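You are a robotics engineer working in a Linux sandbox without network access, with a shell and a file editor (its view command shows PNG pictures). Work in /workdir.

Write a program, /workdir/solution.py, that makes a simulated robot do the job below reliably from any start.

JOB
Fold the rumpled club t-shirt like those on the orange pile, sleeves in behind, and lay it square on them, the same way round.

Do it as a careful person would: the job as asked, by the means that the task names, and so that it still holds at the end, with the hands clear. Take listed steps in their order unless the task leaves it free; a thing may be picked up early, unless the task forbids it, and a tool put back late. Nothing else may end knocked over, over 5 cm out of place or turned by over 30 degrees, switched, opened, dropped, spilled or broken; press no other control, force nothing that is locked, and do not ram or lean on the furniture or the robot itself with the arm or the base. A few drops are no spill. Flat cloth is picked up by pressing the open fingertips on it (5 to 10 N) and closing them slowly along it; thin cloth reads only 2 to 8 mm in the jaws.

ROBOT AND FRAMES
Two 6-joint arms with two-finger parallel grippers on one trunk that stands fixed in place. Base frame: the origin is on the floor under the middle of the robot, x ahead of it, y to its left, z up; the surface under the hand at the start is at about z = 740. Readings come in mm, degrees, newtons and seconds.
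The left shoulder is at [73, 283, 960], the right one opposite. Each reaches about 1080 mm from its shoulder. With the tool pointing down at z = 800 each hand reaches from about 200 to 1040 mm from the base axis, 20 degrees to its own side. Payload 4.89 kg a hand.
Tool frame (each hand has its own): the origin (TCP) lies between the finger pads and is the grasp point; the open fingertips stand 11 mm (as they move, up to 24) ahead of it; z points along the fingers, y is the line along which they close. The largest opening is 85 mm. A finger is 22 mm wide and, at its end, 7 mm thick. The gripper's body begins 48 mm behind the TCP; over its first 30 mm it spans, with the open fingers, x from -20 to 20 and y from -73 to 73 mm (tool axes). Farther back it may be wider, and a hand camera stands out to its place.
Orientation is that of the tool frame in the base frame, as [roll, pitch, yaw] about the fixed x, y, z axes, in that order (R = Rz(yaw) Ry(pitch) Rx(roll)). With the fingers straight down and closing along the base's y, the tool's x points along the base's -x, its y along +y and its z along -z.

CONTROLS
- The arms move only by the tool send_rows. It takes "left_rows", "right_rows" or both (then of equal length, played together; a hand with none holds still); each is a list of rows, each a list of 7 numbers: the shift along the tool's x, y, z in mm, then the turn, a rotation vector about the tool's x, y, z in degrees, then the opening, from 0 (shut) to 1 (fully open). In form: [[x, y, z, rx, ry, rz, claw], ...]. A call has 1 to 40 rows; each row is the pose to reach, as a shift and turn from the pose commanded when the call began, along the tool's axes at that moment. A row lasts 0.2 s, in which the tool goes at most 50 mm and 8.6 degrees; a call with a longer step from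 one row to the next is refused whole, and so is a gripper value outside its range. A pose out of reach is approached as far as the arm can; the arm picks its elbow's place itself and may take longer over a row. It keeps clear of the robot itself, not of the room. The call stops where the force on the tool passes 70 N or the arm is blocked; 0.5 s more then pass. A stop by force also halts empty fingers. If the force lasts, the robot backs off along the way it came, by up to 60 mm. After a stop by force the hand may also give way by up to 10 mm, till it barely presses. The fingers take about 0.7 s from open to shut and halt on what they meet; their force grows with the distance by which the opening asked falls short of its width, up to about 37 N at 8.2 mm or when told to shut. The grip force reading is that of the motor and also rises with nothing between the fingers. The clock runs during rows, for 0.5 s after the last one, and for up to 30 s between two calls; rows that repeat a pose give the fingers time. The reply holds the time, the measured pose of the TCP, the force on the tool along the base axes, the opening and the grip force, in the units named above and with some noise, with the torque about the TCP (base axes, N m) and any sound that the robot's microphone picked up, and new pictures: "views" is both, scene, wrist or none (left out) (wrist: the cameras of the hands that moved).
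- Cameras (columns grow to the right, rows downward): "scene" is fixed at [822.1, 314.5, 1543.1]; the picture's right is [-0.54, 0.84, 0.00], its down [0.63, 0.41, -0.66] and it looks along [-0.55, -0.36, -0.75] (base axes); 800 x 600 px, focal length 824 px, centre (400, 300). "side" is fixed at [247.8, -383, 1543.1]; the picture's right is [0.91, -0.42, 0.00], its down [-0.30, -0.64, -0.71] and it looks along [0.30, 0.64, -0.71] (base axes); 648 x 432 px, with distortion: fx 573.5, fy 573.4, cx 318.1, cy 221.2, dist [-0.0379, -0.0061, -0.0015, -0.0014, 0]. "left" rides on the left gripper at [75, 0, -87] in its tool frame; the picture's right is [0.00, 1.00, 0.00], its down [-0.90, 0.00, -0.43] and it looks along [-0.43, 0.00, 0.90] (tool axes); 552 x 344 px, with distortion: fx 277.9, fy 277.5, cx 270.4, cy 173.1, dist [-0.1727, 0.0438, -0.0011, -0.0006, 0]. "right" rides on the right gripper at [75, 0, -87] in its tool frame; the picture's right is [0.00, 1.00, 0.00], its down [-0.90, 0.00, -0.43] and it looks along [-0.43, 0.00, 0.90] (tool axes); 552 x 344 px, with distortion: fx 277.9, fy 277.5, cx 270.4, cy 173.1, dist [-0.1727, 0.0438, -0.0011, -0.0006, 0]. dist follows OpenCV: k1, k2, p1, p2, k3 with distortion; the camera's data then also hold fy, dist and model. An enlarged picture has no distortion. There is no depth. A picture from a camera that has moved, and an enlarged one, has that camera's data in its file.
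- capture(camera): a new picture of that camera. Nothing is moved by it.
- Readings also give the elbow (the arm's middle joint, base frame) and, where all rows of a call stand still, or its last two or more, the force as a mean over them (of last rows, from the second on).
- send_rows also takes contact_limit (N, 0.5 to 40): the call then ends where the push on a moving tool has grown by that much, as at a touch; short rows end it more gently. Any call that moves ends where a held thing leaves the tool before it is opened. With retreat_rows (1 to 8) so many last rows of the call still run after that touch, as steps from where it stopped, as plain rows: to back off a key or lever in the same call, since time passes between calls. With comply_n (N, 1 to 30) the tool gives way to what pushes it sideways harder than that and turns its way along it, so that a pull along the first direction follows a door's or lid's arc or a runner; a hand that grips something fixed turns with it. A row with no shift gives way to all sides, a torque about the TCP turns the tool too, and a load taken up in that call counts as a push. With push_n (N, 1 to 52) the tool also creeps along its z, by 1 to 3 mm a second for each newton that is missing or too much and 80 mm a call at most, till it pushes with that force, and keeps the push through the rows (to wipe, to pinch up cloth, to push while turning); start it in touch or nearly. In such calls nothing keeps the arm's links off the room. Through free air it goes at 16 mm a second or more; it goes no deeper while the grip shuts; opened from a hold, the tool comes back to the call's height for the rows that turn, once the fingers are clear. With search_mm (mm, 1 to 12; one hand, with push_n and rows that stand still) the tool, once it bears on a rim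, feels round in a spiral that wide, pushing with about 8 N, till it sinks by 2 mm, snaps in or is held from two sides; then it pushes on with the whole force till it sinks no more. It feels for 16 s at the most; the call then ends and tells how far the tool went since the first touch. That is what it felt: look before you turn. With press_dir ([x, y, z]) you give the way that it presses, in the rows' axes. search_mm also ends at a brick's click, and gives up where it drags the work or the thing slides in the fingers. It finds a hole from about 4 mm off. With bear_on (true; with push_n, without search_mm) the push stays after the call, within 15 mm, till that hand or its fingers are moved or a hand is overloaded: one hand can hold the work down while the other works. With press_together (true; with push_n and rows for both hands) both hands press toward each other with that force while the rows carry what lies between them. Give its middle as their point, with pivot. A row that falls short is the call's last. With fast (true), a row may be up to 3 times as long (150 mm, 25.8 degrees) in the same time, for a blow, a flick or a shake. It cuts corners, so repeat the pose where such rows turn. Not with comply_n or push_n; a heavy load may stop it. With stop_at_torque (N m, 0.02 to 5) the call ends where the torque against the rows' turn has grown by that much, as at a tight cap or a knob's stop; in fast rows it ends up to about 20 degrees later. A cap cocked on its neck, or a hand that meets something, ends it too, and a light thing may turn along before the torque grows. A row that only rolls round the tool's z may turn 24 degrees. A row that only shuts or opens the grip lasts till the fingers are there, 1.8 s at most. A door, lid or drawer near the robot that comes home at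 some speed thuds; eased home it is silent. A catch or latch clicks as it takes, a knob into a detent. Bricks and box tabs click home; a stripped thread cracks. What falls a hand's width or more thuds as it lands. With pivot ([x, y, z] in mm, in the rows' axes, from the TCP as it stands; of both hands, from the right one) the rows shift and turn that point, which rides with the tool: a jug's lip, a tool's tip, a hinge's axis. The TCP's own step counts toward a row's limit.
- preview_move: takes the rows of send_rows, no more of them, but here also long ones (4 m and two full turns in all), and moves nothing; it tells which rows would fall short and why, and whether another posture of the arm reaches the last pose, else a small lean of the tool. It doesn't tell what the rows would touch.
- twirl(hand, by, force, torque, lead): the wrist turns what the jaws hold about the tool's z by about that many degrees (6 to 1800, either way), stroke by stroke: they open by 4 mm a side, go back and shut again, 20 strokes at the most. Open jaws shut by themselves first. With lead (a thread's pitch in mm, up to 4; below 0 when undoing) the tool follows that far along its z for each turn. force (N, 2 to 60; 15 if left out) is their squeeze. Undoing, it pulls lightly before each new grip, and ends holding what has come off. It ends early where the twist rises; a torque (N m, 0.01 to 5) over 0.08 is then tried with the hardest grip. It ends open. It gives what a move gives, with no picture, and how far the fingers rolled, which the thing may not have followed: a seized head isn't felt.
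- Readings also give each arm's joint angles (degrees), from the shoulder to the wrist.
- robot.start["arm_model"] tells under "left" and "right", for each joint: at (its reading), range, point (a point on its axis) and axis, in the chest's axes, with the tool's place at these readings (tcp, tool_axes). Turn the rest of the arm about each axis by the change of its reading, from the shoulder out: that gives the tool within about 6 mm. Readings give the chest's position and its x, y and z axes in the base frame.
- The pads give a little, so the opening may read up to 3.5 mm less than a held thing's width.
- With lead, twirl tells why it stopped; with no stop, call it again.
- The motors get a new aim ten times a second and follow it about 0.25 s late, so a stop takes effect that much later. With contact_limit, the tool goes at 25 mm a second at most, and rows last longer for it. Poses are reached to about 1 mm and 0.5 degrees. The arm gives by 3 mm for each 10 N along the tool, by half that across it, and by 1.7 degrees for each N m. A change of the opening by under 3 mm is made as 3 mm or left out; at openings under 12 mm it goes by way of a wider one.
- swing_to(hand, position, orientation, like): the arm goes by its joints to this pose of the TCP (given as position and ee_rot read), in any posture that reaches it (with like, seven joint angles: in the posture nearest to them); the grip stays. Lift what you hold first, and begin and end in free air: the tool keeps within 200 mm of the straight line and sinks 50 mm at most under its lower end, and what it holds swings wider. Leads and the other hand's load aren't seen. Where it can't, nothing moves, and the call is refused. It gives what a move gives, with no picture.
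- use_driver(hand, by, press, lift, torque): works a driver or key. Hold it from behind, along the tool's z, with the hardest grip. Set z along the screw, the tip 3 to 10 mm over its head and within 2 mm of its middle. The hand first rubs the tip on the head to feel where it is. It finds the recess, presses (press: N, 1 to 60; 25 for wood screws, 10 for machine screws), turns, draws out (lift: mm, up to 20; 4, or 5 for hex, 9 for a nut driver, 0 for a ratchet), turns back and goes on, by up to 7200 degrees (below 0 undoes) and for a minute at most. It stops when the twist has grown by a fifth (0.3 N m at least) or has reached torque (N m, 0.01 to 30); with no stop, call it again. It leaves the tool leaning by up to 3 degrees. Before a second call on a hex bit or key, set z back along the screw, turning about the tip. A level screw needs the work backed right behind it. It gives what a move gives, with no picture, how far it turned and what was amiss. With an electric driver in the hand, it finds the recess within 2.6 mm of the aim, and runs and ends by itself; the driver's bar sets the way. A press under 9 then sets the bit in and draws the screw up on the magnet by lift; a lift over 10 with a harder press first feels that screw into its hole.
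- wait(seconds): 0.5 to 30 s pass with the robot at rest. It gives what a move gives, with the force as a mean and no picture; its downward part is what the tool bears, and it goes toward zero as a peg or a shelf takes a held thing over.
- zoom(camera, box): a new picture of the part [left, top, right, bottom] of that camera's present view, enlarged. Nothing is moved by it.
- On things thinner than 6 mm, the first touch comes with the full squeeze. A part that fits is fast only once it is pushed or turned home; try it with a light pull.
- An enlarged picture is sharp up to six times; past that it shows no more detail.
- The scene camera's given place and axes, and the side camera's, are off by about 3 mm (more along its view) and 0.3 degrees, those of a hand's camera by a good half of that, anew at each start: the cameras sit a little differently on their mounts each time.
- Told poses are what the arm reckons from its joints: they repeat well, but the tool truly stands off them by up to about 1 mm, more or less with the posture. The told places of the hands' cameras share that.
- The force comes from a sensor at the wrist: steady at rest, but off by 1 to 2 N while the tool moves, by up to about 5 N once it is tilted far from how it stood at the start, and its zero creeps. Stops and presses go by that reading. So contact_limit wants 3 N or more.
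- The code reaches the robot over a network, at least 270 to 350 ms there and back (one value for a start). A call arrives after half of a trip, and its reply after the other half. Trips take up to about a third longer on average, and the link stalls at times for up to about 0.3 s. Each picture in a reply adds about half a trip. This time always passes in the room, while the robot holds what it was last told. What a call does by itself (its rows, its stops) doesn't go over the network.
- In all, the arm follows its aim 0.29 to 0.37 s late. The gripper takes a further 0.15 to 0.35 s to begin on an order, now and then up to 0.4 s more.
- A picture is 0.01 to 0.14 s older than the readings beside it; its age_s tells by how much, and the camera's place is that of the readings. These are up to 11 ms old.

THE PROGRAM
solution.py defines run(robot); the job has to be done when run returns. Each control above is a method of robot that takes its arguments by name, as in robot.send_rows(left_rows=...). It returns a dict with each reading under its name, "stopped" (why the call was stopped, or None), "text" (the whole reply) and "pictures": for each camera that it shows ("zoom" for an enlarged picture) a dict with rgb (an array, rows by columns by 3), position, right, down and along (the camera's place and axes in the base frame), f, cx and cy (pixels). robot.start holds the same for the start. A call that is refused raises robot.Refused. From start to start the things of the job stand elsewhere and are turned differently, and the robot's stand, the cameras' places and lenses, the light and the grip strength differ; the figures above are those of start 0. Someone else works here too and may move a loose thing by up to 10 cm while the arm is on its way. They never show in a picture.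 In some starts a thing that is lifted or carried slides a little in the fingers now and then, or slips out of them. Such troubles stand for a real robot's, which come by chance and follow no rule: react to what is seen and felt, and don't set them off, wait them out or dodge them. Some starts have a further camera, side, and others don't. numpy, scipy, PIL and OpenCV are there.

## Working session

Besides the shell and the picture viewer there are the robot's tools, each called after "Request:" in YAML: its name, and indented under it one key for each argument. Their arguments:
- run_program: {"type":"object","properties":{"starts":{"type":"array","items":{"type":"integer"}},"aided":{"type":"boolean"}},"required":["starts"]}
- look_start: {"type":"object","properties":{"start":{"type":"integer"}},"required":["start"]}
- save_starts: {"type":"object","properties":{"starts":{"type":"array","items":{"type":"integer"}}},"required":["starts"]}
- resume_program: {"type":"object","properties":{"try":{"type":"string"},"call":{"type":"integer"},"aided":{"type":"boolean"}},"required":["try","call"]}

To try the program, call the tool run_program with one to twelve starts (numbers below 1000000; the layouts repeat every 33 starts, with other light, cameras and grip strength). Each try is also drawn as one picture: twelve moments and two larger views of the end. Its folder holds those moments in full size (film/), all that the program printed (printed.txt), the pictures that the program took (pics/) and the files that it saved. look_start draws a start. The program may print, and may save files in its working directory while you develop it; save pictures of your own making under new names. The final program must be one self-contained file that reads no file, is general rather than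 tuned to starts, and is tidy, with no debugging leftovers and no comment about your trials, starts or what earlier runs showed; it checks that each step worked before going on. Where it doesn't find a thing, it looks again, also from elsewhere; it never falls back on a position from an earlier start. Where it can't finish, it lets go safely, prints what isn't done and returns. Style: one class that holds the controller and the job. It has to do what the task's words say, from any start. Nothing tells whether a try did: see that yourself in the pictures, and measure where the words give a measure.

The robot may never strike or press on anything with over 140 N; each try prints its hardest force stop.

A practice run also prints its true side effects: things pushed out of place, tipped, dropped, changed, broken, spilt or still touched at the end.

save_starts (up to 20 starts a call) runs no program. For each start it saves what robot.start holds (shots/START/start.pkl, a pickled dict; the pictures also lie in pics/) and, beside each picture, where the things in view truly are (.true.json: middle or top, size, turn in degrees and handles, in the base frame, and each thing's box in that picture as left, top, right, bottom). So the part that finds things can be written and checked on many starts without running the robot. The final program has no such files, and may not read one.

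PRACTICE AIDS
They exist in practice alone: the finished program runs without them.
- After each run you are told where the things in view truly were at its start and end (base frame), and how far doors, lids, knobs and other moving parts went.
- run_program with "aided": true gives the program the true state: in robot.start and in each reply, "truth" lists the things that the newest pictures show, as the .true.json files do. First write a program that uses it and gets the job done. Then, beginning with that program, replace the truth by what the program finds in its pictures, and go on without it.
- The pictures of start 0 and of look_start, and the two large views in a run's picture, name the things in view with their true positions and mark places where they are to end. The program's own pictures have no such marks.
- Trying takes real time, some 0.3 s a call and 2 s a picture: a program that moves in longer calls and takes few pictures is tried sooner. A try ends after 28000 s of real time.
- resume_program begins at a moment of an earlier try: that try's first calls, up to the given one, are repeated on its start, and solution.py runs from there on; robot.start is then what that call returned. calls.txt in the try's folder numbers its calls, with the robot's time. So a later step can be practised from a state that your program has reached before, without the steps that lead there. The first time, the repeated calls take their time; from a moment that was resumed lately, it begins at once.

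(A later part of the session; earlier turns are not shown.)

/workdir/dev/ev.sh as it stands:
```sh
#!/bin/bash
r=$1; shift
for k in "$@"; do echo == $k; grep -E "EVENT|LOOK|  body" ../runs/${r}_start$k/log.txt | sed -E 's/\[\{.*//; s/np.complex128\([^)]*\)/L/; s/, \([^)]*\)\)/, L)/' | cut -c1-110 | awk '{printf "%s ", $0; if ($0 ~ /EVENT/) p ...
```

```bash
cd /workdir/dev; sed -n 760,1068p main.py; cat devtail.py
```

```text
            self.draw_out(*grips)

    def draw_out(self, hand):
        """Lifts what one hand holds and lays it out in a line, away from the pile."""
        self.tries["hem"], self.frame = 0, None
        side, now = HANDS[self.lead], self.pose(hand)
        start = complex(self.place().real + 170, side * max(-150, (side * self.rim(self.pile).imag).max() + 120))
        self.move({hand: [self.drawn_in(hand, make_pose(point_of(now), max(now[2], TABLE + 480), now[3]))]})
        for first, last in ((0, 420), (100, 460), (200, 500), (0, 320), (0, 220), (0, 120)):
            path = {hand: [make_pose(start + 1j * side * first, TABLE + 480, now[3]),
                           make_pose(start + 1j * side * last, TABLE + 40, now[3])]}
            if self.can_follow(path):
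                break
        self.move(path)
        self.whereabouts = start + 1j * side * (first + last) / 2
        self.let_go({hand: 1j * side})

    def lift_off(self):
        """Takes the shirt off the pile by its middle and lays it on the table again."""
        patch = self.see_pile(self.pile.middle, self.pile_top)
        middle = patch.outline.mean() if patch else self.pile.middle
        spot = middle + 15 * complex(*self.rng.uniform(-1, 1, 2))
        self.pinch({self.aid: self.grip(spot + 25j * self.pile.axis, 1j * self.pile.axis, 50, 0j, self.pile_top + 40)})
        self.draw_out(self.aid)

    def hem_corners(self, shirt, run, turn_over):
        """Each hand's corner of the hem, with the ways along the hem and into the cloth."""
        line, corners = shirt.outline, {}
        for hand, end in zip(("left", "right") if turn_over else ("right", "left"), (1, -1)):
            corner, onward = line[run[::end][[0, 22]]]
            along = unit(onward - corner)
            corners[hand] = corner, along, 1j * end * along
        return corners

    def spread_by_hem(self, corners):
        """Takes the hem's corners and lays the shirt out; False if the hands cannot."""
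        grips = {hand: self.corner_grip(hand, *corner) for hand, corner in corners.items()}
        if not (unit(grips["left"].spot - grips["right"].spot).imag > -0.4 and self.can_pinch(grips)
                and self.lay_start(LENGTH - 20, HEM / 2 - 15, {"left": -90, "right": 90})):
            return False
        self.tries["hem"] += 1
        self.pinch(grips)
        self.hang_and_lay(LENGTH - 20, HEM, shake=self.tries["hem"] > 2)
        return True

    def turn_sideways(self, shirt, body, corner):
        """Lays the shirt out by the side that has this corner of the hem, which then is the far one."""
        self.last_held = []
        outward = unit(corner - body.origin)
        self.toss(grip for grip in self.tips(shirt) if ((grip.tip - body.origin) / outward).real > 90)

    def corner_grip(self, hand, corner, along, inward):
        """A grip on a corner of the hem, swept from whichever side the hand can take it."""
        options = [self.grip(corner + 17 * along + 22 * inward, inward),
                   self.grip(corner + 22 * (along + inward), unit(along + inward)),
                   self.grip(corner + 22 * along + 17 * inward, along)]
        return next((grip for grip in options if self.stance(hand, grip) is not None), options[0])

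    def drag(self, shirt, way, distance):
        """Pulls the shirt along the table by the middle of its leading edge."""
        middle = point_of(np.argwhere(shirt.mask).mean(axis=0)) + shirt.view.corner
        ahead = self.edge(1j * (shirt.outline - middle) / way, 0)[0]
        self.pinch({self.lead: self.grip(middle + way * (ahead - 24), -way, 42)})
        self.move({self.lead: [self.shifted(self.lead, 10 * way, 10), self.shifted(self.lead, distance * way, 10)]}, 25)
        self.whereabouts += distance * way
        self.let_go({self.lead: way})

    # --------------------------------------------------------------- folding

    @staticmethod
    def flip(start, goal, lean, end_z, flatness=0.8, count=9):
        """Poses that turn the held cloth over like a page, onto the goal."""
        end = make_pose(goal, end_z, start[3], lean)
        angles = np.linspace(0, np.pi, count + 1)[1:]
        poses = start + np.outer((1 - np.cos(angles)) / 2, end - start)
        poses[:, 2] += flatness * abs(goal - point_of(start)) / 2 * np.sin(angles)
        poses[:, 4:6] = np.linspace(start[4:6], end[4:6], count + 1)[1:]
        poses[:, 6] = 0
        return list(poses)

    def flap(self, shirt):
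        """Grips on the hem and the sleeve of a side that still lies beyond its fold."""
        frame = self.frame
        local = (shirt.outline - frame.origin) / frame.axis
        parts = ((np.arange(28, 70, 5.0), 0, self.pile.width / 2 - HEM_TAPER),
                 (np.arange(345, 400, 5.0), 370, self.pile.width / 2 - SHOULDER_TAPER))
        for side in sorted((1, -1), key=lambda s: (1j * s * frame.axis).imag * HANDS[self.lead]):
            grips = []
            for stations, liked, fold in parts:
                out = self.edge(local if side > 0 else local.conj(), stations)
                best = (out - 0.3 * abs(stations - liked)).argmax()
                for aside in np.arange(out[best] - 20, fold + 12, -8):
                    grip = self.grip(frame.origin + frame.axis * complex(stations[best], side * aside),
                                     -1j * side * frame.axis, 36)
                    grip.goal = grip.spot + 2 * (aside - fold) * grip.sweep
                    if self.stance(self.lead, grip) is not None:
                        grips.append(grip)
                        break
            if grips:
                return grips
        return []

    def fold_flap(self, flap):
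        """Folds a side, with its sleeve, onto the shirt's back; only its first part if two hands cannot."""
        self.tries["flap"] += 1
        grips = dict(zip((self.lead, self.aid), flap))

        def flips(starts, leans):
            return {hand: self.flip(starts[hand], grip.goal, lean * grip.sweep, TABLE + 11)
                    for (hand, grip), lean in zip(grips.items(), leans)}

        def works(leans):
            return self.can_follow({hand: self.descents(stances)[hand] + path
                                    for hand, path in flips(stances, leans).items()})

        stances = len(grips) == 2 and self.stances(grips)
        leans = stances and next(filter(works, ((30, 30), (10, 30), (30, 10), (10, 10))), None)
        if not leans:
            grips, leans = {self.lead: flap[0]}, (30,)
        self.pinch(grips)
        self.move(flips({hand: self.pose(hand) for hand in grips}, leans))
        self.let_go(dict.fromkeys(grips, flap[0].sweep), 26)

    def lies_in_frame(self, shirt):
        """Whether the middle of the shirt still lies where it was spread, back up."""
        frame = self.frame
        middle = np.arange(20, LENGTH - 50, 10.0)[:, None] + 1j * np.arange(-70, 71, 10.0)
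        along = ((shirt.outline - frame.origin) / frame.axis).real
        return (shirt.logo is None and along.min() > -30 and along.max() < frame.length + 30
                and self.sample(shirt.view, shirt.mask, frame.origin + frame.axis * middle).mean() > 0.97)

    def fold_in_half(self, shirt, strip):
        """Turns the collar's half of the strip over onto the hem's half."""
        local = (shirt.outline - strip.middle) / strip.axis
        hem, collar = -strip.length / 2, local.real.max()
        grips, goals = {}, {}
        for hand, side in HANDS.items():
            aside = side * np.sign(strip.axis.real) * 77
            spot = self.edge(1j * local, -aside)[0] - 33
            grips[hand] = self.grip(strip.middle + strip.axis * complex(spot, aside), -strip.axis, 50)
            goals[hand] = strip.middle + strip.axis * complex(hem + collar - spot - 14, aside)
        for pull in np.arange(0, max(strip.middle.real - self.near_edge - 80, 1), 10) * strip.axis:
            if self.reaches({hand: [make_pose(goal + pull, TABLE + 60, 0)] for hand, goal in goals.items()}, 2):
                break
        self.pinch(grips)
        if pull:
            self.move({hand: [self.shifted(hand, 10 * strip.axis, 14), self.shifted(hand, pull, 14)] for hand in HANDS}, 25)
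        self.move({hand: self.flip(self.pose(hand), goals[hand] + pull, -10 * strip.axis, TABLE + 22, 0.6, 18)
                   for hand in HANDS})
        self.check_hold(HANDS)
        self.whereabouts = strip.middle + pull - strip.axis * strip.length / 4
        self.let_go(dict.fromkeys(HANDS, -strip.axis))

    def take_by_crease(self, shirt, packet):
        """Pinches both ends of the crease through all layers; returns how far along the packet they are held."""
        local = (shirt.outline - packet.middle) / packet.axis
        stations = np.arange(20, 45, 5.0) - packet.length / 2
        left, right = self.edge(local, stations).min(), -self.edge(local.conj(), stations).min()
        asides = (left + right) / 2 + np.array([1, -1]) * max((left - right) / 2 - 20, 74)
        crease = -self.edge(-1j * local, asides)
        held = crease.max() + 31 + 5 * self.tries["bite"]
        self.pinch({hand: self.grip(packet.middle + packet.axis * complex(held, aside), packet.axis,
                                    held - crease.min() + 21) for hand, aside in zip(HANDS, asides)})
        if min(map(self.thickness, HANDS)) < 3.3 and self.tries["bite"] < 2:
            self.tries["bite"] += 1
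            raise RuntimeError("the crease is not held through all its layers")
        return held

    def stack(self, shirt, packet):
        """Takes the folded shirt by its crease and lays it on the pile."""
        held = self.take_by_crease(shirt, packet)
        self.tries["stack"] += 1
        middle, way, half, yaws = self.held_pair()
        pile, top, hang = self.pile, self.pile_top, packet.length
        off = (middle - packet.middle) / packet.axis
        ahead = pile.axis * way / packet.axis

        def over_pile(along, height):
            return pile.middle + pile.axis * complex(along - 7, off.imag), top + height, ahead, -6

        for forward in range(140, -160, -20):
            peel = [(middle + 0.4 * forward * way, TABLE + 90, way, -6), (middle + forward * way, TABLE + 210, way, -6),
                    (middle + forward * way, top + hang + 30, way, -6)]
            if self.reaches(self.abreast(peel, half, yaws)):
                break
        self.move(self.abreast(peel + 3 * [over_pile(hang / 2 + 18, hang + 30)], half, yaws), 35)
        self.check_hold(HANDS)
        self.move(self.abreast([over_pile(hang / 2 + 3, hang - 19), over_pile(held + 12, 30), over_pile(held - 6, 13)],
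                               half, yaws), 25)
        self.let_go(dict.fromkeys(HANDS, -0.3 * pile.axis), 42)

    # --------------------------------------------------------------- the job

    def lies_square(self):
        """Whether the folded shirt lies on the pile, print up, edge to edge and the same way round."""
        pile, slack = self.pile, min(self.tries["stack"] - 1, 3)
        height = self.print_height(pile.middle, self.pile_top + 25)
        patch = self.see_pile(pile.middle, self.pile_top + 12)
        box = patch and self.as_packet(patch)
        if not box or height is None:
            return False
        local = (patch.outline - pile.middle) / pile.axis
        beyond = max(abs(local.real).max() - pile.length / 2, abs(local.imag).max() - pile.width / 2)
        larger = max(np.ptp(local.real) - pile.length, np.ptp(local.imag) - pile.width)
        return (8 < height - self.pile_top < 50 and beyond < 20 + slack and larger < 22 + slack
                and box.sticks_out < 12 + slack and abs(box.logo - pile.logo) < 22 + slack
                and (box.axis / pile.axis).real > 0.99)

    def spread(self, shirt):
        """Takes the next step toward the shirt lying flat on its front, hem far; once it does, folds a side."""
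        self.frame = None
        bodies = filter(None, (self.body(shirt, run) for run in self.straight_edges(shirt)))
        body = min(bodies, key=lambda found: found.flaw, default=None)
        hem_far = body and body.axis.real < -0.9
        to_edge = shirt.outline.real.min() - self.near_edge
        if to_edge < 12:
            overhang = max(0, LENGTH - body.length) if body else 60
            self.drag(shirt, -body.axis if hem_far else 1 + 0j, 36 - to_edge + overhang)
            return
        foldable = hem_far and shirt.logo is None and body.collar_out
        if not (foldable and body.flaw < 1) and self.tries["hem"] < 3:
            flat, face_up = body and body.length > 0.8 * LENGTH, shirt.logo is not None
            hem = body.run if flat else self.stitched_edge(shirt)
            if hem is not None:
                corners = self.hem_corners(shirt, hem, face_up)
                if self.spread_by_hem(corners):
                    return
                if flat and not foldable:
                    self.turn_sideways(shirt, body, corners[self.lead][0])
                    return
                if not flat and self.spread_by_hem(self.hem_corners(shirt, hem, not face_up)):
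                    return
        if foldable and body.flaw < 2:
            self.frame = body
            self.tries.update(hem=0, flap=0, bite=0)
            self.fold_flap(self.flap(shirt))
        else:
            self.toss(self.tips(shirt))

    def advance(self):
        """Looks at the shirt and takes the next step; returns True when the job is done."""
        shirt = self.look()
        packet = shirt and self.frame and self.as_packet(shirt)
        if shirt is None and self.pile_bare:
            raise RuntimeError("the shirt is not in view")
        if shirt is None:
            self.lift_off()
        elif self.troubles > 2:
            self.toss(self.tips(shirt))
        elif packet and packet.width < self.pile.width + 10:
            self.stack(shirt, packet)
            if self.lies_square():
                return True
            if self.reading["t"] > TIME_LIMIT - 300:
                raise TimeoutError("it lies there, but not as neatly as the others")
            self.lift_off()
        elif self.frame and self.lies_in_frame(shirt):
            flap = self.flap(shirt)
            if flap and self.tries["flap"] < 7:
                self.fold_flap(flap)
            else:
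                self.fold_in_half(shirt, self.fit_box(shirt.outline, self.frame.axis))
        else:
            self.spread(shirt)
        return False

    def put_down(self):
        """Lays what the hands still hold aloft back on the table."""
        holding = [hand for hand in HANDS if self.holds(hand) and self.pose(hand)[2] > TABLE + 80]
        if len(holding) == 1:
            other = next(hand for hand in HANDS if hand not in holding)
            self.play({other: [self.shifted(other, opening=40)] * 2})
            self.move({other: [self.drawn_in(other, self.shifted(other, 40j * HANDS[other], 60)), self.parked(other)]})
            self.draw_out(*holding)
        elif holding:
            _, _, half, yaws = self.held_pair()
            self.whereabouts = self.place() + 190
            self.move(self.abreast([(self.whereabouts - 100, TABLE + 480, 1, 0),
                                    (self.whereabouts + 100, TABLE + 40, 1, 0)], half, yaws))

    def recover(self):
        """Frees the hands after a step went wrong, and takes them clear."""
        for step in (self.put_down, lambda: self.let_go(dict.fromkeys(HANDS, 0j), 45),
                     lambda: self.move({hand: [self.parked(hand)] for hand in HANDS})):
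            with suppress(RuntimeError, self.robot.Refused):
                step()

    def work(self):
        try:
            self.survey()
            while self.reading["t"] < TIME_LIMIT:
                try:
                    if self.advance():
                        print("The shirt lies folded on the pile.")
                        return
                    self.troubles = 0
                except (RuntimeError, self.robot.Refused) as trouble:
                    print(f"Trying again: {trouble}.")
                    self.troubles += 1
                    self.recover()
                    if self.troubles > 8:
                        raise
            raise TimeoutError("time ran out")
        except (RuntimeError, TimeoutError, self.robot.Refused) as trouble:
            print(f"Not done: the shirt is not folded neatly on the pile ({trouble}).")


def run(robot):
    ShirtFolder(robot).work()


class Dev(ShirtFolder):
    def __init__(self, robot):
        super().__init__(robot)
        self.logf = open("log.txt", "w")
        self.n = 0
        self.truth = {}
        self.events = []
        outer = self

        class Wrap:
            Refused = robot.Refused
            start = robot.start

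            def send_rows(s, **k):
                outer.calls += 1
                return robot.send_rows(**k)

            def wait(s, **k):
                outer.calls += 1
                outer.ev("WAIT")
                return robot.wait(**k)

            def preview_move(s, **k):
                outer.calls += 1
                r = robot.preview_move(**k)
                if "fall short" in r["text"]:
                    outer.log("   preview", r["text"].replace("\n", " ")[:260])
                return r

            def zoom(s, **k):
                outer.calls += 1
                r = robot.zoom(**k)
                tr = r.get("truth")
                if tr:
                    things = tr["things"] if isinstance(tr, dict) else tr
                    outer.truth = things
                return r
        self.calls = 0
        self.robot = Wrap()
        self.tag = None

    def log(self, *a):
        print(f"[{self.calls} {self.reading['t']:.0f}]", *a, file=self.logf, flush=True)

    def ev(self, *a):
        self.events.append(" ".join(map(str, a)))
        self.log("EVENT", *a)

    def play(self, rows, **options):
        try:
            super().play(rows, **options)
        finally:
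            r = self.reading
            self.log("  play", len(next(iter(rows.values()))), options or "", (r.get("stopped") or "")[:60],
                     *[f"| {h[0]} {np.round(self.pose(h)[:6]).astype(int).tolist()} w{r[h + '_width']:.1f} g{r[h + '_gripper_force']:.0f} F{np.round(r[h + '_force']).astype(int).tolist()}" for h in rows])

    def keep(self, view, tag, z=None):
        import pickle
        self.n += 1
        cv2.imwrite(f"v{self.n:02d}_{tag}.png", view.image[..., ::-1])
        pickle.dump(dict(corner=view.corner, eye=view.eye, seen=np.packbits(view.seen), shape=view.seen.shape, truth=self.truth, z=z,
                         pile=self.pile, frame=self.frame, near=self.near_edge, top=self.pile_top), open(f"v{self.n:02d}_{tag}.pkl", "wb"))

    def chart(self, hand, middle, z, region=None, half=520):
        self.last_view = super().chart(hand, middle, z, region, half)
        if self.tag:
            self.keep(self.last_view, self.tag, z)
        return self.last_view

    def brief(self):
        return [{k: v for k, v in t.items() if k not in ("box", "corners", "size", "tilt")} for t in self.truth]

    def follow_pile(self):
        super().follow_pile()
        box = self.pile
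        self.log("pile", self.pile_bare, np.round(box.middle, 1), round(heading(box.axis), 1), round(box.length), round(box.width), box.print_area, round(self.pile_top, 1),
                 [(t["centre"], t.get("yaw")) for t in self.truth if t["name"].startswith("folded")])

    def measure_pile(self, middle):
        self.tag = "pile"
        ok = super().measure_pile(middle)
        self.tag = None
        return ok

    def print_height(self, middle, z):
        h = super().print_height(middle, z)
        self.log("print height", h)
        return h

    def look(self):
        shirt = super().look()
        self.keep(self.last_view, "shirt")
        self.log("LOOK", self.n, shirt and (int(shirt.area), shirt.whole, shirt.logo), [t for t in self.brief() if not t["name"].startswith("folded")])
        if shirt:
            bodies = [b for b in (self.body(shirt, run) for run in self.straight_edges(shirt)) if b]
            b = min(bodies, key=lambda b: b.flaw, default=None)
            p = self.as_packet(shirt)
            self.log("  body", b and (round(float(b.flaw), 2), round(b.length), round(heading(b.axis)), bool(b.collar_out)), "packet", p and (round(p.length), round(p.width), round(p.sticks_out)),
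                     "edge", round(shirt.outline.real.min() - self.near_edge))
        return shirt

    def lies_square(self):
        self.tag = "end"
        r = super().lies_square()
        self.tag = None
        self.ev("square", bool(r))
        self.log("END", r, self.brief())
        return r

    def hang_and_lay(self, length, widest, yaws=None, shake=False):
        if yaws is None:
            self.ev("hem")
        super().hang_and_lay(length, widest, yaws, shake)

    def recover(self):
        import sys
        self.ev("TROUBLE", sys.exc_info()[1])
        super().recover()

    def advance(self):
        if len(self.events) >= MOST_EVENTS or sum(e.startswith("TROUBLE") for e in self.events) > 4:
            self.look()
            raise KeyboardInterrupt
        return super().advance()


def traced(name):
    def method(self, *a, **k):
        self.ev(name)
        return getattr(ShirtFolder, name)(self, *a, **k)
    setattr(Dev, name, method)


for _name in ("toss", "drag", "fold_flap", "fold_in_half", "stack", "draw_out", "lift_off", "turn_sideways"):
    traced(_name)
MOST_EVENTS = 20
KEYS = {0:(529,328),1:(590,268),2:(548,456),3:(607,138),4:(630,282),5:(526,192),6:(530,309),7:(542,321),8:(535,166),9:(502,451),10:(455,387),11:(536,164),12:(578,276),13:(590,251),14:(532,386),15:(456,469),16:(659,319),17:(601,428),18:(495,548),19:(622,249)}
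Runner = Dev


def run(robot):
    p = robot.start["left_position"]
    d = Runner(robot)
    d.k = min(KEYS, key=lambda k: abs(KEYS[k][0]-p[0]) + abs(KEYS[k][1]-p[1]))
    try:
        d.work()
    except KeyboardInterrupt:
        pass
    finally:
        print(d.k, " ".join(e.replace("spread_by_", "").replace("fold_", "") for e in d.events))
```

```bash
cd /workdir/dev; python3 vs.py 015 37,50,47,52,49,40,45,46 end 4 400 200; cat layouts.json | head -c 3000; ls ../runs/015_start37
```

```text
{"0": {"near": 210, "left": 656, "pile": [430.0, -277.0], "yaw": -68.0, "heap": [500.0, -5.0], "key": [529.1, 328.5, 1103.7]}, "1": {"near": 204, "left": 650, "pile": [477.0, -376.0], "yaw": -89.0, "heap": [534.0, 68.0], "key": [589.8, 267.9, 1045.9]}, "2": {"near": 212, "left": 804, "pile": [682.0, -155.0], "yaw": -85.0, "heap": [665.0, 166.0], "key": [548.1, 456.1, 1040.1]}, "3": {"near": 204, "left": 548, "pile": [437.0, -427.0], "yaw": -98.0, "heap": [486.0, -82.0], "key": [606.9, 137.9, 1039.6]}, "4": {"near": 306, "left": 650, "pile": [527.0, -395.0], "yaw": -82.0, "heap": [645.0, 58.0], "key": [630.0, 282.4, 1002.7]}, "5": {"near": 208, "left": 600, "pile": [442.0, -366.0], "yaw": -94.0, "heap": [471.0, -42.0], "key": [526.5, 192.3, 1085.4]}, "6": {"near": 208, "left": 648, "pile": [550.0, -370.0], "yaw": -80.0, "heap": [510.0, 107.0], "key": [529.6, 308.7, 1014.9]}, "7": {"near": 208, "left": 648, "pile": [457.0, -344.0], "yaw": -68.0, "heap": [518.0, -10.0], "key": [541.8, 321.2, 1046.6]}, "8": {"near": 256, "left": 598, "pile": [530.0, -318.0], "yaw": -100.0, "heap": [607.0, -55.0], "key": [535.4, 165.5, 1014.5]}, "9": {"near": 204, "left": 748, "pile": [559.0, -252.0], "yaw": -58.0, "heap": [523.0, 169.0], "key": [501.5, 450.9, 1062.7]}, "10": {"near": 204, "left":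 848, "pile": [566.0, -214.0], "yaw": -93.0, "heap": [630.0, 278.0], "key": [455.2, 386.6, 1057.5]}, "11": {"near": 256, "left": 602, "pile": [450.0, -385.0], "yaw": -97.0, "heap": [552.0, -52.0], "key": [536.1, 164.2, 1025.9]}, "12": {"near": 206, "left": 652, "pile": [541.0, -295.0], "yaw": -88.0, "heap": [429.0, 67.0], "key": [578.5, 276.1, 1106.6]}, "13": {"near": 202, "left": 648, "pile": [437.0, -286.0], "yaw": -100.0, "heap": [495.0, 17.0], "key": [590.4, 251.2, 1009.7]}, "14": {"near": 184, "left": 748, "pile": [671.0, -288.0], "yaw": -95.0, "heap": [614.0, 192.0], "key": [532.4, 385.9, 1005.4]}, "15": {"near": 196, "left": 896, "pile": [696.0, -17.0], "yaw": -66.0, "heap": [771.0, 313.0], "key": [455.8, 469.4, 1063.9]}, "16": {"near": 208, "left": 650, "pile": [361.0, -287.0], "yaw": -90.0, "heap": [542.0, -8.0], "key": [659.2, 319.4, 1023.7]}, "17": {"near": 312, "left": 756, "pile": [504.0, -303.0], "yaw": -103.0, "heap": [620.0, 114.0], "key": [600.8, 428.3, 1015.5]}, "18": {"near": 352, "left": 996, "pile": [704.0, 29.0], "yaw": -66.0, "heap": [640.0, 340.0], "key": [494.9, 547.7, 1087.2]}, "19": {"near": 254, "left": 596, "pile": [445.0, -349.0], "yaw": -107.0, "heap": [608.0, 35.0], "key": [621.9, 249.2, 1003.9]}}calls.txt
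film
film.png
log.txt
pics
printed.txt
solution.py
v01_pile.pkl
v01_pile.png
v02_pile.pkl
v02_pile.png
v03_pile.pkl
v03_pile.png
v04_shirt.pkl
v04_shirt.png
v05_shirt.pkl
v05_shirt.png
v06_shirt.pkl
v06_shirt.png
v07_shirt.pkl
v07_shirt.png
v08_shirt.pkl
v08_shirt.png
v09_shirt.pkl
v09_shirt.png
v10_shirt.pkl
v10_shirt.png
v11_end.pkl
v11_end.png
v12_end.pkl
v12_end.png
v13_end.pkl
v13_end.png
```

```bash
cd /workdir/dev; python3 vs.py 015 37,50,47,52,49,40,45,46 end 4 400 200 -1; cat ../runs/015_start37/printed.txt; grep END ../runs/015_start{37,50,47,52,49,40,45,46}/log.txt | cut -c1-700
```

```text
The shirt lies folded on the pile.
6 toss hem hem flap flap in_half stack square True
../runs/015_start37/log.txt:[246 309] END True [{'name': 'orange t-shirt', 'centre': [522.0, -388.0, 793.0], 'top_z': 814.0, 'own_corners': [[643.0, -340.0, 792.0], [619.0, -422.0, 803.0], [548.0, -362.0, 805.0], [527.0, -407.0, 786.0]], 'lies_open': 0.27, 'neck': [634.0, -360.0, 790.0]}, {'name': 'folded orange t-shirt', 'centre': [527.0, -395.0, 771.0], 'yaw': -82.0, 'foot_top_z': [761.0, 781.0]}, {'name': 'folded orange t-shirt', 'centre': [539.0, -384.0, 750.0], 'yaw': -85.0, 'foot_top_z': [738.0, 762.0]}]
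../runs/015_start50/log.txt:[206 263] END True [{'name': 'orange t-shirt', 'centre': [504.0, -301.0, 794.0], 'top_z': 817.0, 'own_corners': [[634.0, -288.0, 788.0], [614.0, -376.0, 783.0], [553.0, -275.0, 811.0], [513.0, -329.0, 794.0]], 'lies_open': 0.26, 'neck': [613.0, -322.0, 789.0]}, {'name': 'folded orange t-shirt', 'centre': [504.0, -303.0, 771.0], 'yaw': -103.0, 'foot_top_z': [761.0, 781.0]}, {'name': 'folded orange t-shirt', 'centre': [514.0, -305.0, 750.0], 'yaw': -106.0, 'foot_top_z': [738.0, 762.0]}]
../runs/015_start47/log.txt:[209 262] END True [{'name': 'orange t-shirt', 'centre': [669.0, -283.0, 795.0], 'top_z': 821.0, 'own_corners': [[774.0, -274.0, 789.0], [784.0, -335.0, 786.0], [718.0, -226.0, 804.0], [674.0, -281.0, 786.0]], 'lies_open': 0.25, 'neck': [786.0, -298.0, 788.0]}, {'name': 'folded orange t-shirt', 'centre': [671.0, -288.0, 771.0], 'yaw': -95.0, 'foot_top_z': [761.0, 781.0]}, {'name': 'folded orange t-shirt', 'centre': [680.0, -290.0, 750.0], 'yaw': -97.0, 'foot_top_z': [738.0, 762.0]}]
../runs/015_start52/log.txt:[207 253] END True [{'name': 'orange t-shirt', 'centre': [443.0, -345.0, 795.0], 'top_z': 815.0, 'own_corners': [[540.0, -346.0, 798.0], [530.0, -457.0, 786.0], [505.0, -303.0, 800.0], [464.0, -317.0, 795.0]], 'lies_open': 0.26, 'neck': [552.0, -381.0, 783.0]}, {'name': 'folded orange t-shirt', 'centre': [445.0, -349.0, 771.0], 'yaw': -107.0, 'foot_top_z': [761.0, 781.0]}, {'name': 'folded orange t-shirt', 'centre': [455.0, -349.0, 750.0], 'yaw': -110.0, 'foot_top_z': [738.0, 762.0]}]
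../runs/015_start49/log.txt:[280 351] END True [{'name': 'orange t-shirt', 'centre': [359.0, -284.0, 795.0], 'top_z': 822.0, 'own_corners': [[489.0, -247.0, 781.0], [443.0, -330.0, 802.0], [347.0, -273.0, 797.0], [358.0, -293.0, 786.0]], 'lies_open': 0.25, 'neck': [473.0, -279.0, 789.0]}, {'name': 'folded orange t-shirt', 'centre': [361.0, -287.0, 771.0], 'yaw': -90.0, 'foot_top_z': [761.0, 781.0]}, {'name': 'folded orange t-shirt', 'centre': [370.0, -284.0, 750.0], 'yaw': -93.0, 'foot_top_z': [738.0, 762.0]}]
../runs/015_start40/log.txt:[206 267] END True [{'name': 'orange t-shirt', 'centre': [453.0, -344.0, 794.0], 'top_z': 817.0, 'own_corners': [[557.0, -257.0, 792.0], [569.0, -351.0, 794.0], [453.0, -289.0, 804.0], [459.0, -352.0, 794.0]], 'lies_open': 0.27, 'neck': [564.0, -300.0, 789.0]}, {'name': 'folded orange t-shirt', 'centre': [457.0, -345.0, 771.0], 'yaw': -68.0, 'foot_top_z': [761.0, 781.0]}, {'name': 'folded orange t-shirt', 'centre': [465.0, -334.0, 750.0], 'yaw': -70.0, 'foot_top_z': [738.0, 762.0]}]
../runs/015_start45/log.txt:[300 372] END False [{'name': 'orange t-shirt', 'centre': [539.0, -289.0, 794.0], 'top_z': 828.0, 'own_corners': [[673.0, -239.0, 773.0], [660.0, -334.0, 791.0], [543.0, -265.0, 801.0], [547.0, -312.0, 788.0]], 'lies_open': 0.28, 'neck': [657.0, -279.0, 796.0]}, {'name': 'folded orange t-shirt', 'centre': [541.0, -295.0, 771.0], 'yaw': -88.0, 'foot_top_z': [761.0, 781.0]}, {'name': 'folded orange t-shirt', 'centre': [550.0, -289.0, 750.0], 'yaw': -91.0, 'foot_top_z': [738.0, 762.0]}]
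../runs/015_start46/log.txt:[208 272] END True [{'name': 'orange t-shirt', 'centre': [440.0, -288.0, 794.0], 'top_z': 815.0, 'own_corners': [[567.0, -281.0, 781.0], [558.0, -365.0, 780.0], [467.0, -235.0, 803.0], [450.0, -302.0, 794.0]], 'lies_open': 0.26, 'neck': [547.0, -320.0, 789.0]}, {'name': 'folded orange t-shirt', 'centre': [437.0, -286.0, 771.0], 'yaw': -100.0, 'foot_top_z': [761.0, 781.0]}, {'name': 'folded orange t-shirt', 'centre': [447.0, -290.0, 750.0], 'yaw': -102.0, 'foot_top_z': [738.0, 762.0]}]
../runs/015_start46/log.txt:[552 735] END False [{'name': 'orange t-shirt', 'centre': [436.0, -287.0, 793.0], 'top_z': 815.0, 'own_corners': [[558.0, -255.0, 791.0], [547.0, -363.0, 776.0], [480.0, -211.0, 799.0], [477.0, -334.0, 790.0]], 'lies_open': 0.26, 'neck': [546.0, -323.0, 792.0]}, {'name': 'folded orange t-shirt', 'centre': [437.0, -286.0, 771.0], 'yaw': -100.0, 'foot_top_z': [761.0, 781.0]}, {'name': 'folded orange t-shirt', 'centre': [447.0, -290.0, 750.0], 'yaw': -102.0, 'foot_top_z': [738.0, 762.0]}]
```

View /workdir/pics/a.png

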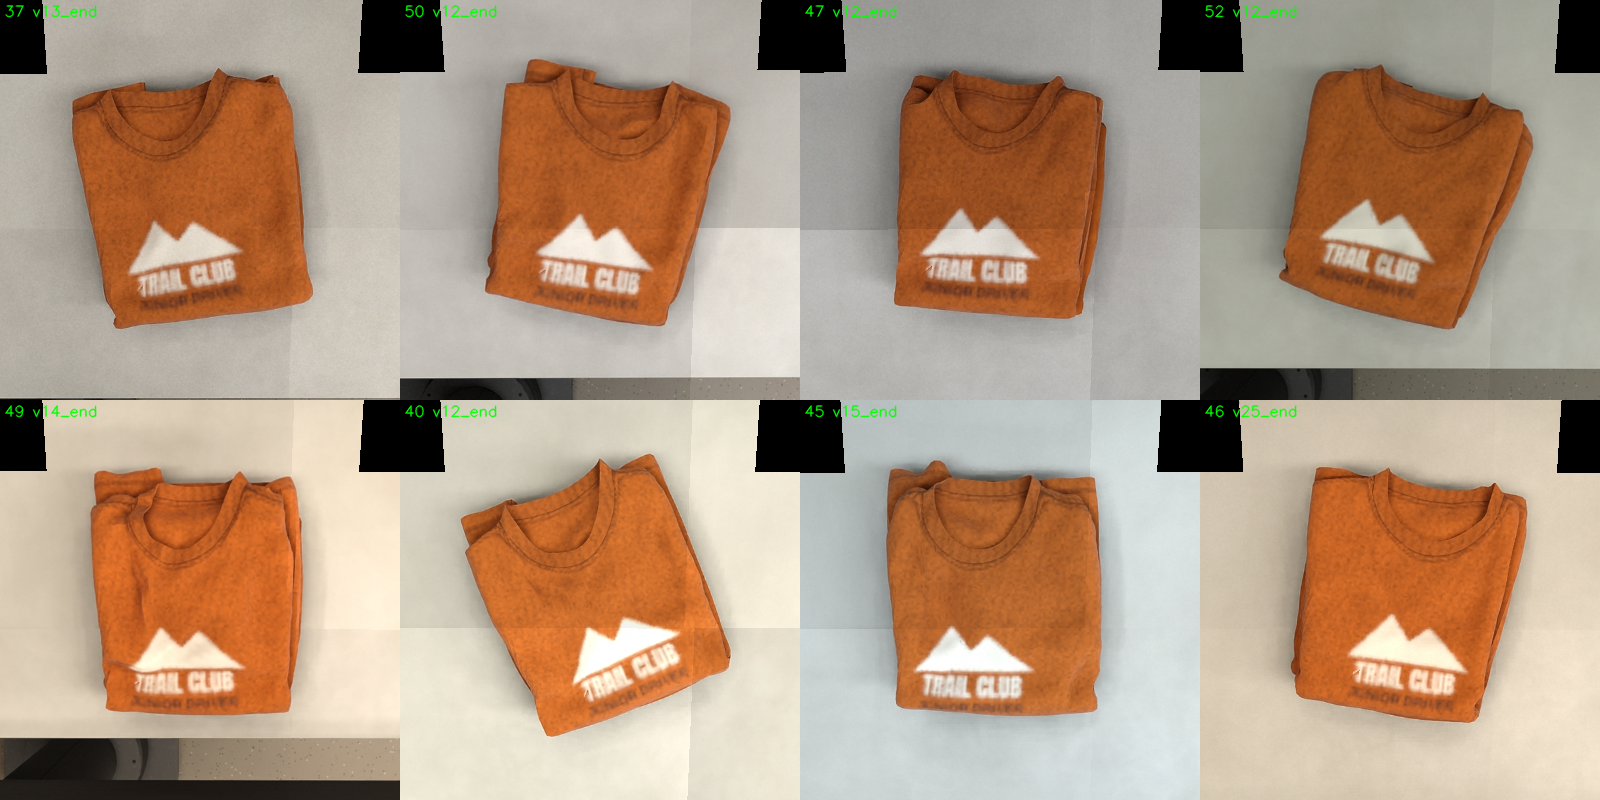

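```bash
cd /workdir/dev; cat t6.py; cat util.py | head -60; cat meas.py | head -60; grep -n "print height" ../runs/015_start4{5,6}/log.txt; ./ev.sh 015 48 45 46
```

```text
import sys,re
from vs import *
from main import *
def folder(d,k):
    class R: start=pickle.load(open(f'../shots/{k%33}/start.pkl','rb'))
    F=ShirtFolder(R); F.pile=d['pile']; F.pile_top=d['top']; F.near_edge=d['near']; F.lead,F.aid='left','right'
    view=SimpleNamespace(corner=d['corner'],image=d['image'],seen=np.unpackbits(d['seen'])[:d['shape'][0]*d['shape'][1]].reshape(d['shape'])>0,eye=d['eye'])
    red,green,blue=cv2.split(cv2.GaussianBlur(view.image.astype(np.float32),(0,0),1)); view.orange=(blue<0.45*red)&(green<0.72*red)&(red>30)
    F.chart=lambda *a,**k:view; F.whereabouts=0
    return F,F.see_shirt()
if __name__=='__main__':
  ims=[];lab=[]
  for run in sys.argv[1].split(','):
    for lf in sorted(glob.glob(f'../runs/{run}_start*/log.txt')):
        k=int(lf.split('start')[1].split('/')[0]); held=[]; n=None; first=True
        for l in open(lf):
            if 'LOOK' in l: n=int(re.search(r'LOOK (\d+)',l).group(1))
            if re.search(r'play 4 ',l) and re.search(r' w(3\d|2\d)\.',l):
                h=[complex(*eval(p)[:2]) for p in re.findall(r'\| [lr] (\[[^\]]*\])',l) if eval(p)[2]<800]
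                held=h or held
            if 'EVENT toss' in l:
                if first != (sys.argv[2]=='first'): first=False; continue
                d=load(lf.replace('log.txt',f'v{n:02d}_shirt.png')); F,sh=folder(d,k); F.last_held=held; first=False
                tips=list(F.tips(sh)); ch=[g for g in F.toss_choices(tips) if F.stances(g)]
                c=sh.middle; H=int(sys.argv[3]); im=crop(d,c,H); px=lambda p:(int(H+c.imag-p.imag),int(H+c.real-p.real))
                for t in tips: cv2.circle(im,px(t.tip),7,(255,0,0) if t.held_before else (0,255,0),2); cv2.putText(im,str(int(t.merit)),px(t.tip),0,H/400,(255,255,255),2)
                for g,col in zip(ch[:2][::-1],((0,0,255),(0,255,255))):
                    p=[px(t.tip) for t in g.values()]; cv2.line(im,p[0],p[-1],col,3 if len(p)==2 else 20)
                ims.append(cv2.resize(im,(240,240),interpolation=cv2.INTER_AREA)); lab.append(f'{run} {k} {n}')
  save('../pics/a.png',montage(ims,8,lab))
import numpy as np, cv2, json, pickle, glob, os
def load_pic(path):
    d=json.load(open(path.replace('.png','.json')))
    d={k:(np.array(v,float) if isinstance(v,list) else v) for k,v in d.items()}
    d['rgb']=cv2.imread(path)[:,:,::-1].copy()
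    return d
def project(p,P):
    P=np.asarray(P,float)-p['position']
    z=P@p['along']; zz=np.where(z>1,z,np.nan)
    x=P@p['right']/zz; y=P@p['down']/zz
    if p.get('dist') is not None:
        k1,k2,p1,p2,k3=p['dist']; r2=x*x+y*y
        r2=np.where(r2<2.2,r2,np.nan)
        g=1+k1*r2+k2*r2*r2+k3*r2**3
        x,y=x*g+2*p1*x*y+p2*(r2+2*x*x), y*g+p1*(r2+2*y*y)+2*p2*x*y
    return np.stack([p['f']*x+p['cx'],p.get('fy',p['f'])*y+p['cy']],-1)
def ortho(p,z=740,xr=(0,1200),yr=(-900,1000),res=2.0):
    xs=np.arange(xr[1],xr[0],-res); ys=np.arange(yr[1],yr[0],-res)
    X,Y=np.meshgrid(xs,ys,indexing='ij')
    uv=np.nan_to_num(project(p,np.stack([X,Y,np.full_like(X,z)],-1)),nan=-10).astype(np.float32)
    return cv2.remap(p['rgb'],uv[...,0],uv[...,1],cv2.INTER_LINEAR)
def grid(im,xr=(0,1200),yr=(-900,1000),res=2.0,step=100):
    im=im.copy()
    for x in range(int(np.ceil(xr[0]/step))*step,xr[1]+1,step):
        r=int((xr[1]-x)/res); cv2.line(im,(0,r),(8,r),(0,255,0),1); cv2.putText(im,str(x),(10,r+4),0,0.35,(0,255,0),1)
        for y in range(int(np.ceil(yr[0]/step))*step,yr[1]+1,step):
            cv2.circle(im,(int((yr[1]-y)/res),r),1,(0,160,255),-1)
    for y in range(int(np.ceil(yr[0]/step))*step,yr[1]+1,step):
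        c=int((yr[1]-y)/res); cv2.putText(im,str(y),(c-12,im.shape[0]-4),0,0.33,(0,255,0),1)
    return im
def save(path,rgb): cv2.imwrite(path,np.ascontiguousarray(rgb[:,:,::-1]))
def montage(ims,cols,labels=None):
    h=max(i.shape[0] for i in ims); w=max(i.shape[1] for i in ims)
    rows=(len(ims)+cols-1)//cols
    out=np.zeros((rows*h,cols*w,3),np.uint8)
    for k,im in enumerate(ims):
        r,c=divmod(k,cols); im=np.ascontiguousarray(im).copy()
        if labels is not None: cv2.putText(im,str(labels[k]),(4,16),0,0.5,(0,255,0),1,cv2.LINE_AA)
        out[r*h:r*h+im.shape[0],c*w:c*w+im.shape[1]]=im
    return out
import sys
from vs import *
from t1 import Fake
from main import *
F=ShirtFolder(Fake())
def view(d):
    v=SimpleNamespace(corner=d['corner'],image=np.ascontiguousarray(d['image']),eye=d['eye'],seen=np.unpackbits(d['seen'])[:d['shape'][0]*d['shape'][1]].reshape(d['shape'])>0)
    red,green,blue=cv2.split(cv2.GaussianBlur(v.image.astype(np.float32),(0,0),1))
    v.orange=(blue<0.45*red)&(green<0.72*red)&(red>30)
    return v
def centre_garment(d):
    v=view(d); c=d['corner']+d['shape'][0]/2*(1+1j)
    return min(F.garments(v),key=lambda g:abs(g.middle-c))
def prof(l,st): return ' '.join(f'{a:.0f}/{b:.0f}' for a,b in zip(F.edge(l,st),F.edge(l.conj(),st)))
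if __name__=='__main__':
  run=sys.argv[1]
  for k in sys.argv[2].split(','):
    fs=sorted(glob.glob(f'../runs/{run}_start{k}/v*.png'))
    if 'end' not in fs[-1]: continue
    d=load(fs[-3]); g=centre_garment(d); fr=d['frame']
    print(k,'strip ',prof((g.outline-fr.origin)/fr.axis,[20,120,240,340,400,435]), 'top',[t['top_z'] for t in d['truth'] if 'top_z' in t])
    d=load(fs[-2]); g=centre_garment(d); b=F.as_packet(g)
    print('   packet',prof((g.outline-b.middle)/b.axis,[-90,-40,0,40,70,90]),'L',round(b.length),'top',[t['top_z'] for t in d['truth'] if 'top_z' in t])
    d=load(fs[-1]); g=centre_garment(d); pl=[t for t in d['truth'] if t['name']!='orange t-shirt'][0]
    e=complex(*d['eye'][:2]); o=e+(g.outline-e)*(d['eye'][2]-793)/(d['eye'][2]-d['top'])
    l=(o-complex(*pl['centre'][:2]))/turn(pl['yaw']+90)
    print('   end   ',prof(l,[-90,-40,0,40,70,90]),'x',round(l.real.min()),round(l.real.max()),'y',round(l.imag.min()),round(l.imag.max()),'top',[t['top_z'] for t in d['truth'] if 'top_z' in t])
../runs/015_start45/log.txt:5:[19 14] print height 774.7694989997732
../runs/015_start45/log.txt:138:[295 372] print height 805.1406769719049
../runs/015_start46/log.txt:5:[19 14] print height 770.62837867725
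../runs/015_start46/log.txt:94:[203 272] print height 803.2608657871814
../runs/015_start46/log.txt:272:[547 735] print height 799.7454080721367
== 48

 LOOK 4 (31542, True, None) body None packet None edge 196 > toss  > TROUBLE there is no place in reach to lay the shirt out 
 LOOK 5 (34181, True, None) body None packet None edge 203 > toss  > TROUBLE there is no place in reach to lay the shirt out 
 LOOK 6 (35217, True, None) body None packet None edge 211 > toss  > TROUBLE there is no place in reach to lay the shirt out 
 LOOK 7 (38824, True, None) body None packet None edge 216 > toss  > TROUBLE there is no place in reach to lay the shirt out 
 LOOK 8 (41563, True, None) body None packet None edge 218 > toss  > TROUBLE there is no place in reach to lay the shirt out 
 LOOK 9 (46393, True, None) body None packet None edge 222 

== 45

 LOOK 4 (30740, True, None) body None packet None edge 130 > toss 
 LOOK 5 (123803, True, L) body None packet None edge 103 > hem 
 LOOK 6 (164491, True, None) body (0.94, 491, -178, True) packet None edge 99 > turn_sideways  > toss 
 LOOK 7 (149076, False, L) body (2.08, 461, 95, True) packet None edge 85 > hem 
 LOOK 8 (166803, True, None) body (0.8, 490, -177, True) packet None edge 87 > fold_flap 
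 LOOK 9 (137523, True, None) body None packet None edge 87 > fold_flap 
 LOOK 10 (91910, True, None) body None packet None edge 91 > fold_flap 
 LOOK 11 (89676, True, None) body None packet None edge 90 > fold_in_half 
 LOOK 12 (47587, True, L) body None packet (245, 201, 10) edge 341 > stack  > square False  > lift_off  > draw_out 
 LOOK 16 (41535, True, None) body None packet None edge 133 > toss 
 LOOK 17 (86343, True, L) body None packet None edge 277 > toss 
 LOOK 18 (143002, True, None) body (6.29, 385, 104, False) packet None edge 51 > hem 
 LOOK 19 (166318, True, None) body (1.09, 491, 179, True) packet None edge 75 > hem 
 LOOK 20 (166280, True, None) body (1.06, 488, 179, True) packet None edge 88 > hem 
 LOOK 21 (166528, True, None) body (1.07, 487, 179, True) packet None edge 87 > fold_flap 
 LOOK 22 (123931, True, None) body None packet None edge 87 > fold_flap 
 LOOK 23 (85844, True, None) body None packet None edge 89 

== 46

 LOOK 4 (30160, True, None) body None packet None edge 180 > toss 
 LOOK 5 (112367, True, L) body (7.13, 388, -15, True) packet None edge 135 > hem 
 LOOK 6 (166085, True, None) body (0.68, 480, 178, True) packet None edge 100 > fold_flap 
 LOOK 7 (121657, True, None) body None packet None edge 102 > fold_flap 
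 LOOK 8 (83600, True, None) body None packet None edge 103 > fold_in_half 
 LOOK 9 (43713, True, L) body None packet (229, 193, 3) edge 357 > stack  > square True  > lift_off  > draw_out 
 LOOK 13 (41440, True, None) body None packet None edge 105 > toss 
 LOOK 14 (70911, True, None) body None packet None edge 263 > hem 
 LOOK 15 (133468, True, L) body None packet None edge 116 > toss 
 LOOK 16 (135490, True, None) body (3.46, 437, 179, True) packet None edge 68 > hem 
 LOOK 17 (144653, True, None) body (2.75, 446, 9, False) packet None edge 123 > turn_sideways  > toss 
 LOOK 18 (146464, True, L) body (4.98, 417, -98, True) packet None edge 45 > hem 
 LOOK 19 (163942, True, None) body (0.97, 472, 176, True) packet None edge 105 > fold_flap 
 LOOK 20 (116002, True, None) body None packet None edge 107 > fold_flap 
 LOOK 21 (83903, True, None) body None packet None edge 108 > fold_in_half 
 LOOK 22 (44034, True, L) body None packet (231, 194, 8) edge 360 > stack  > square False  > lift_off  > draw_out 
 LOOK 26 (39618, True, None) body None packet None edge 105 
```

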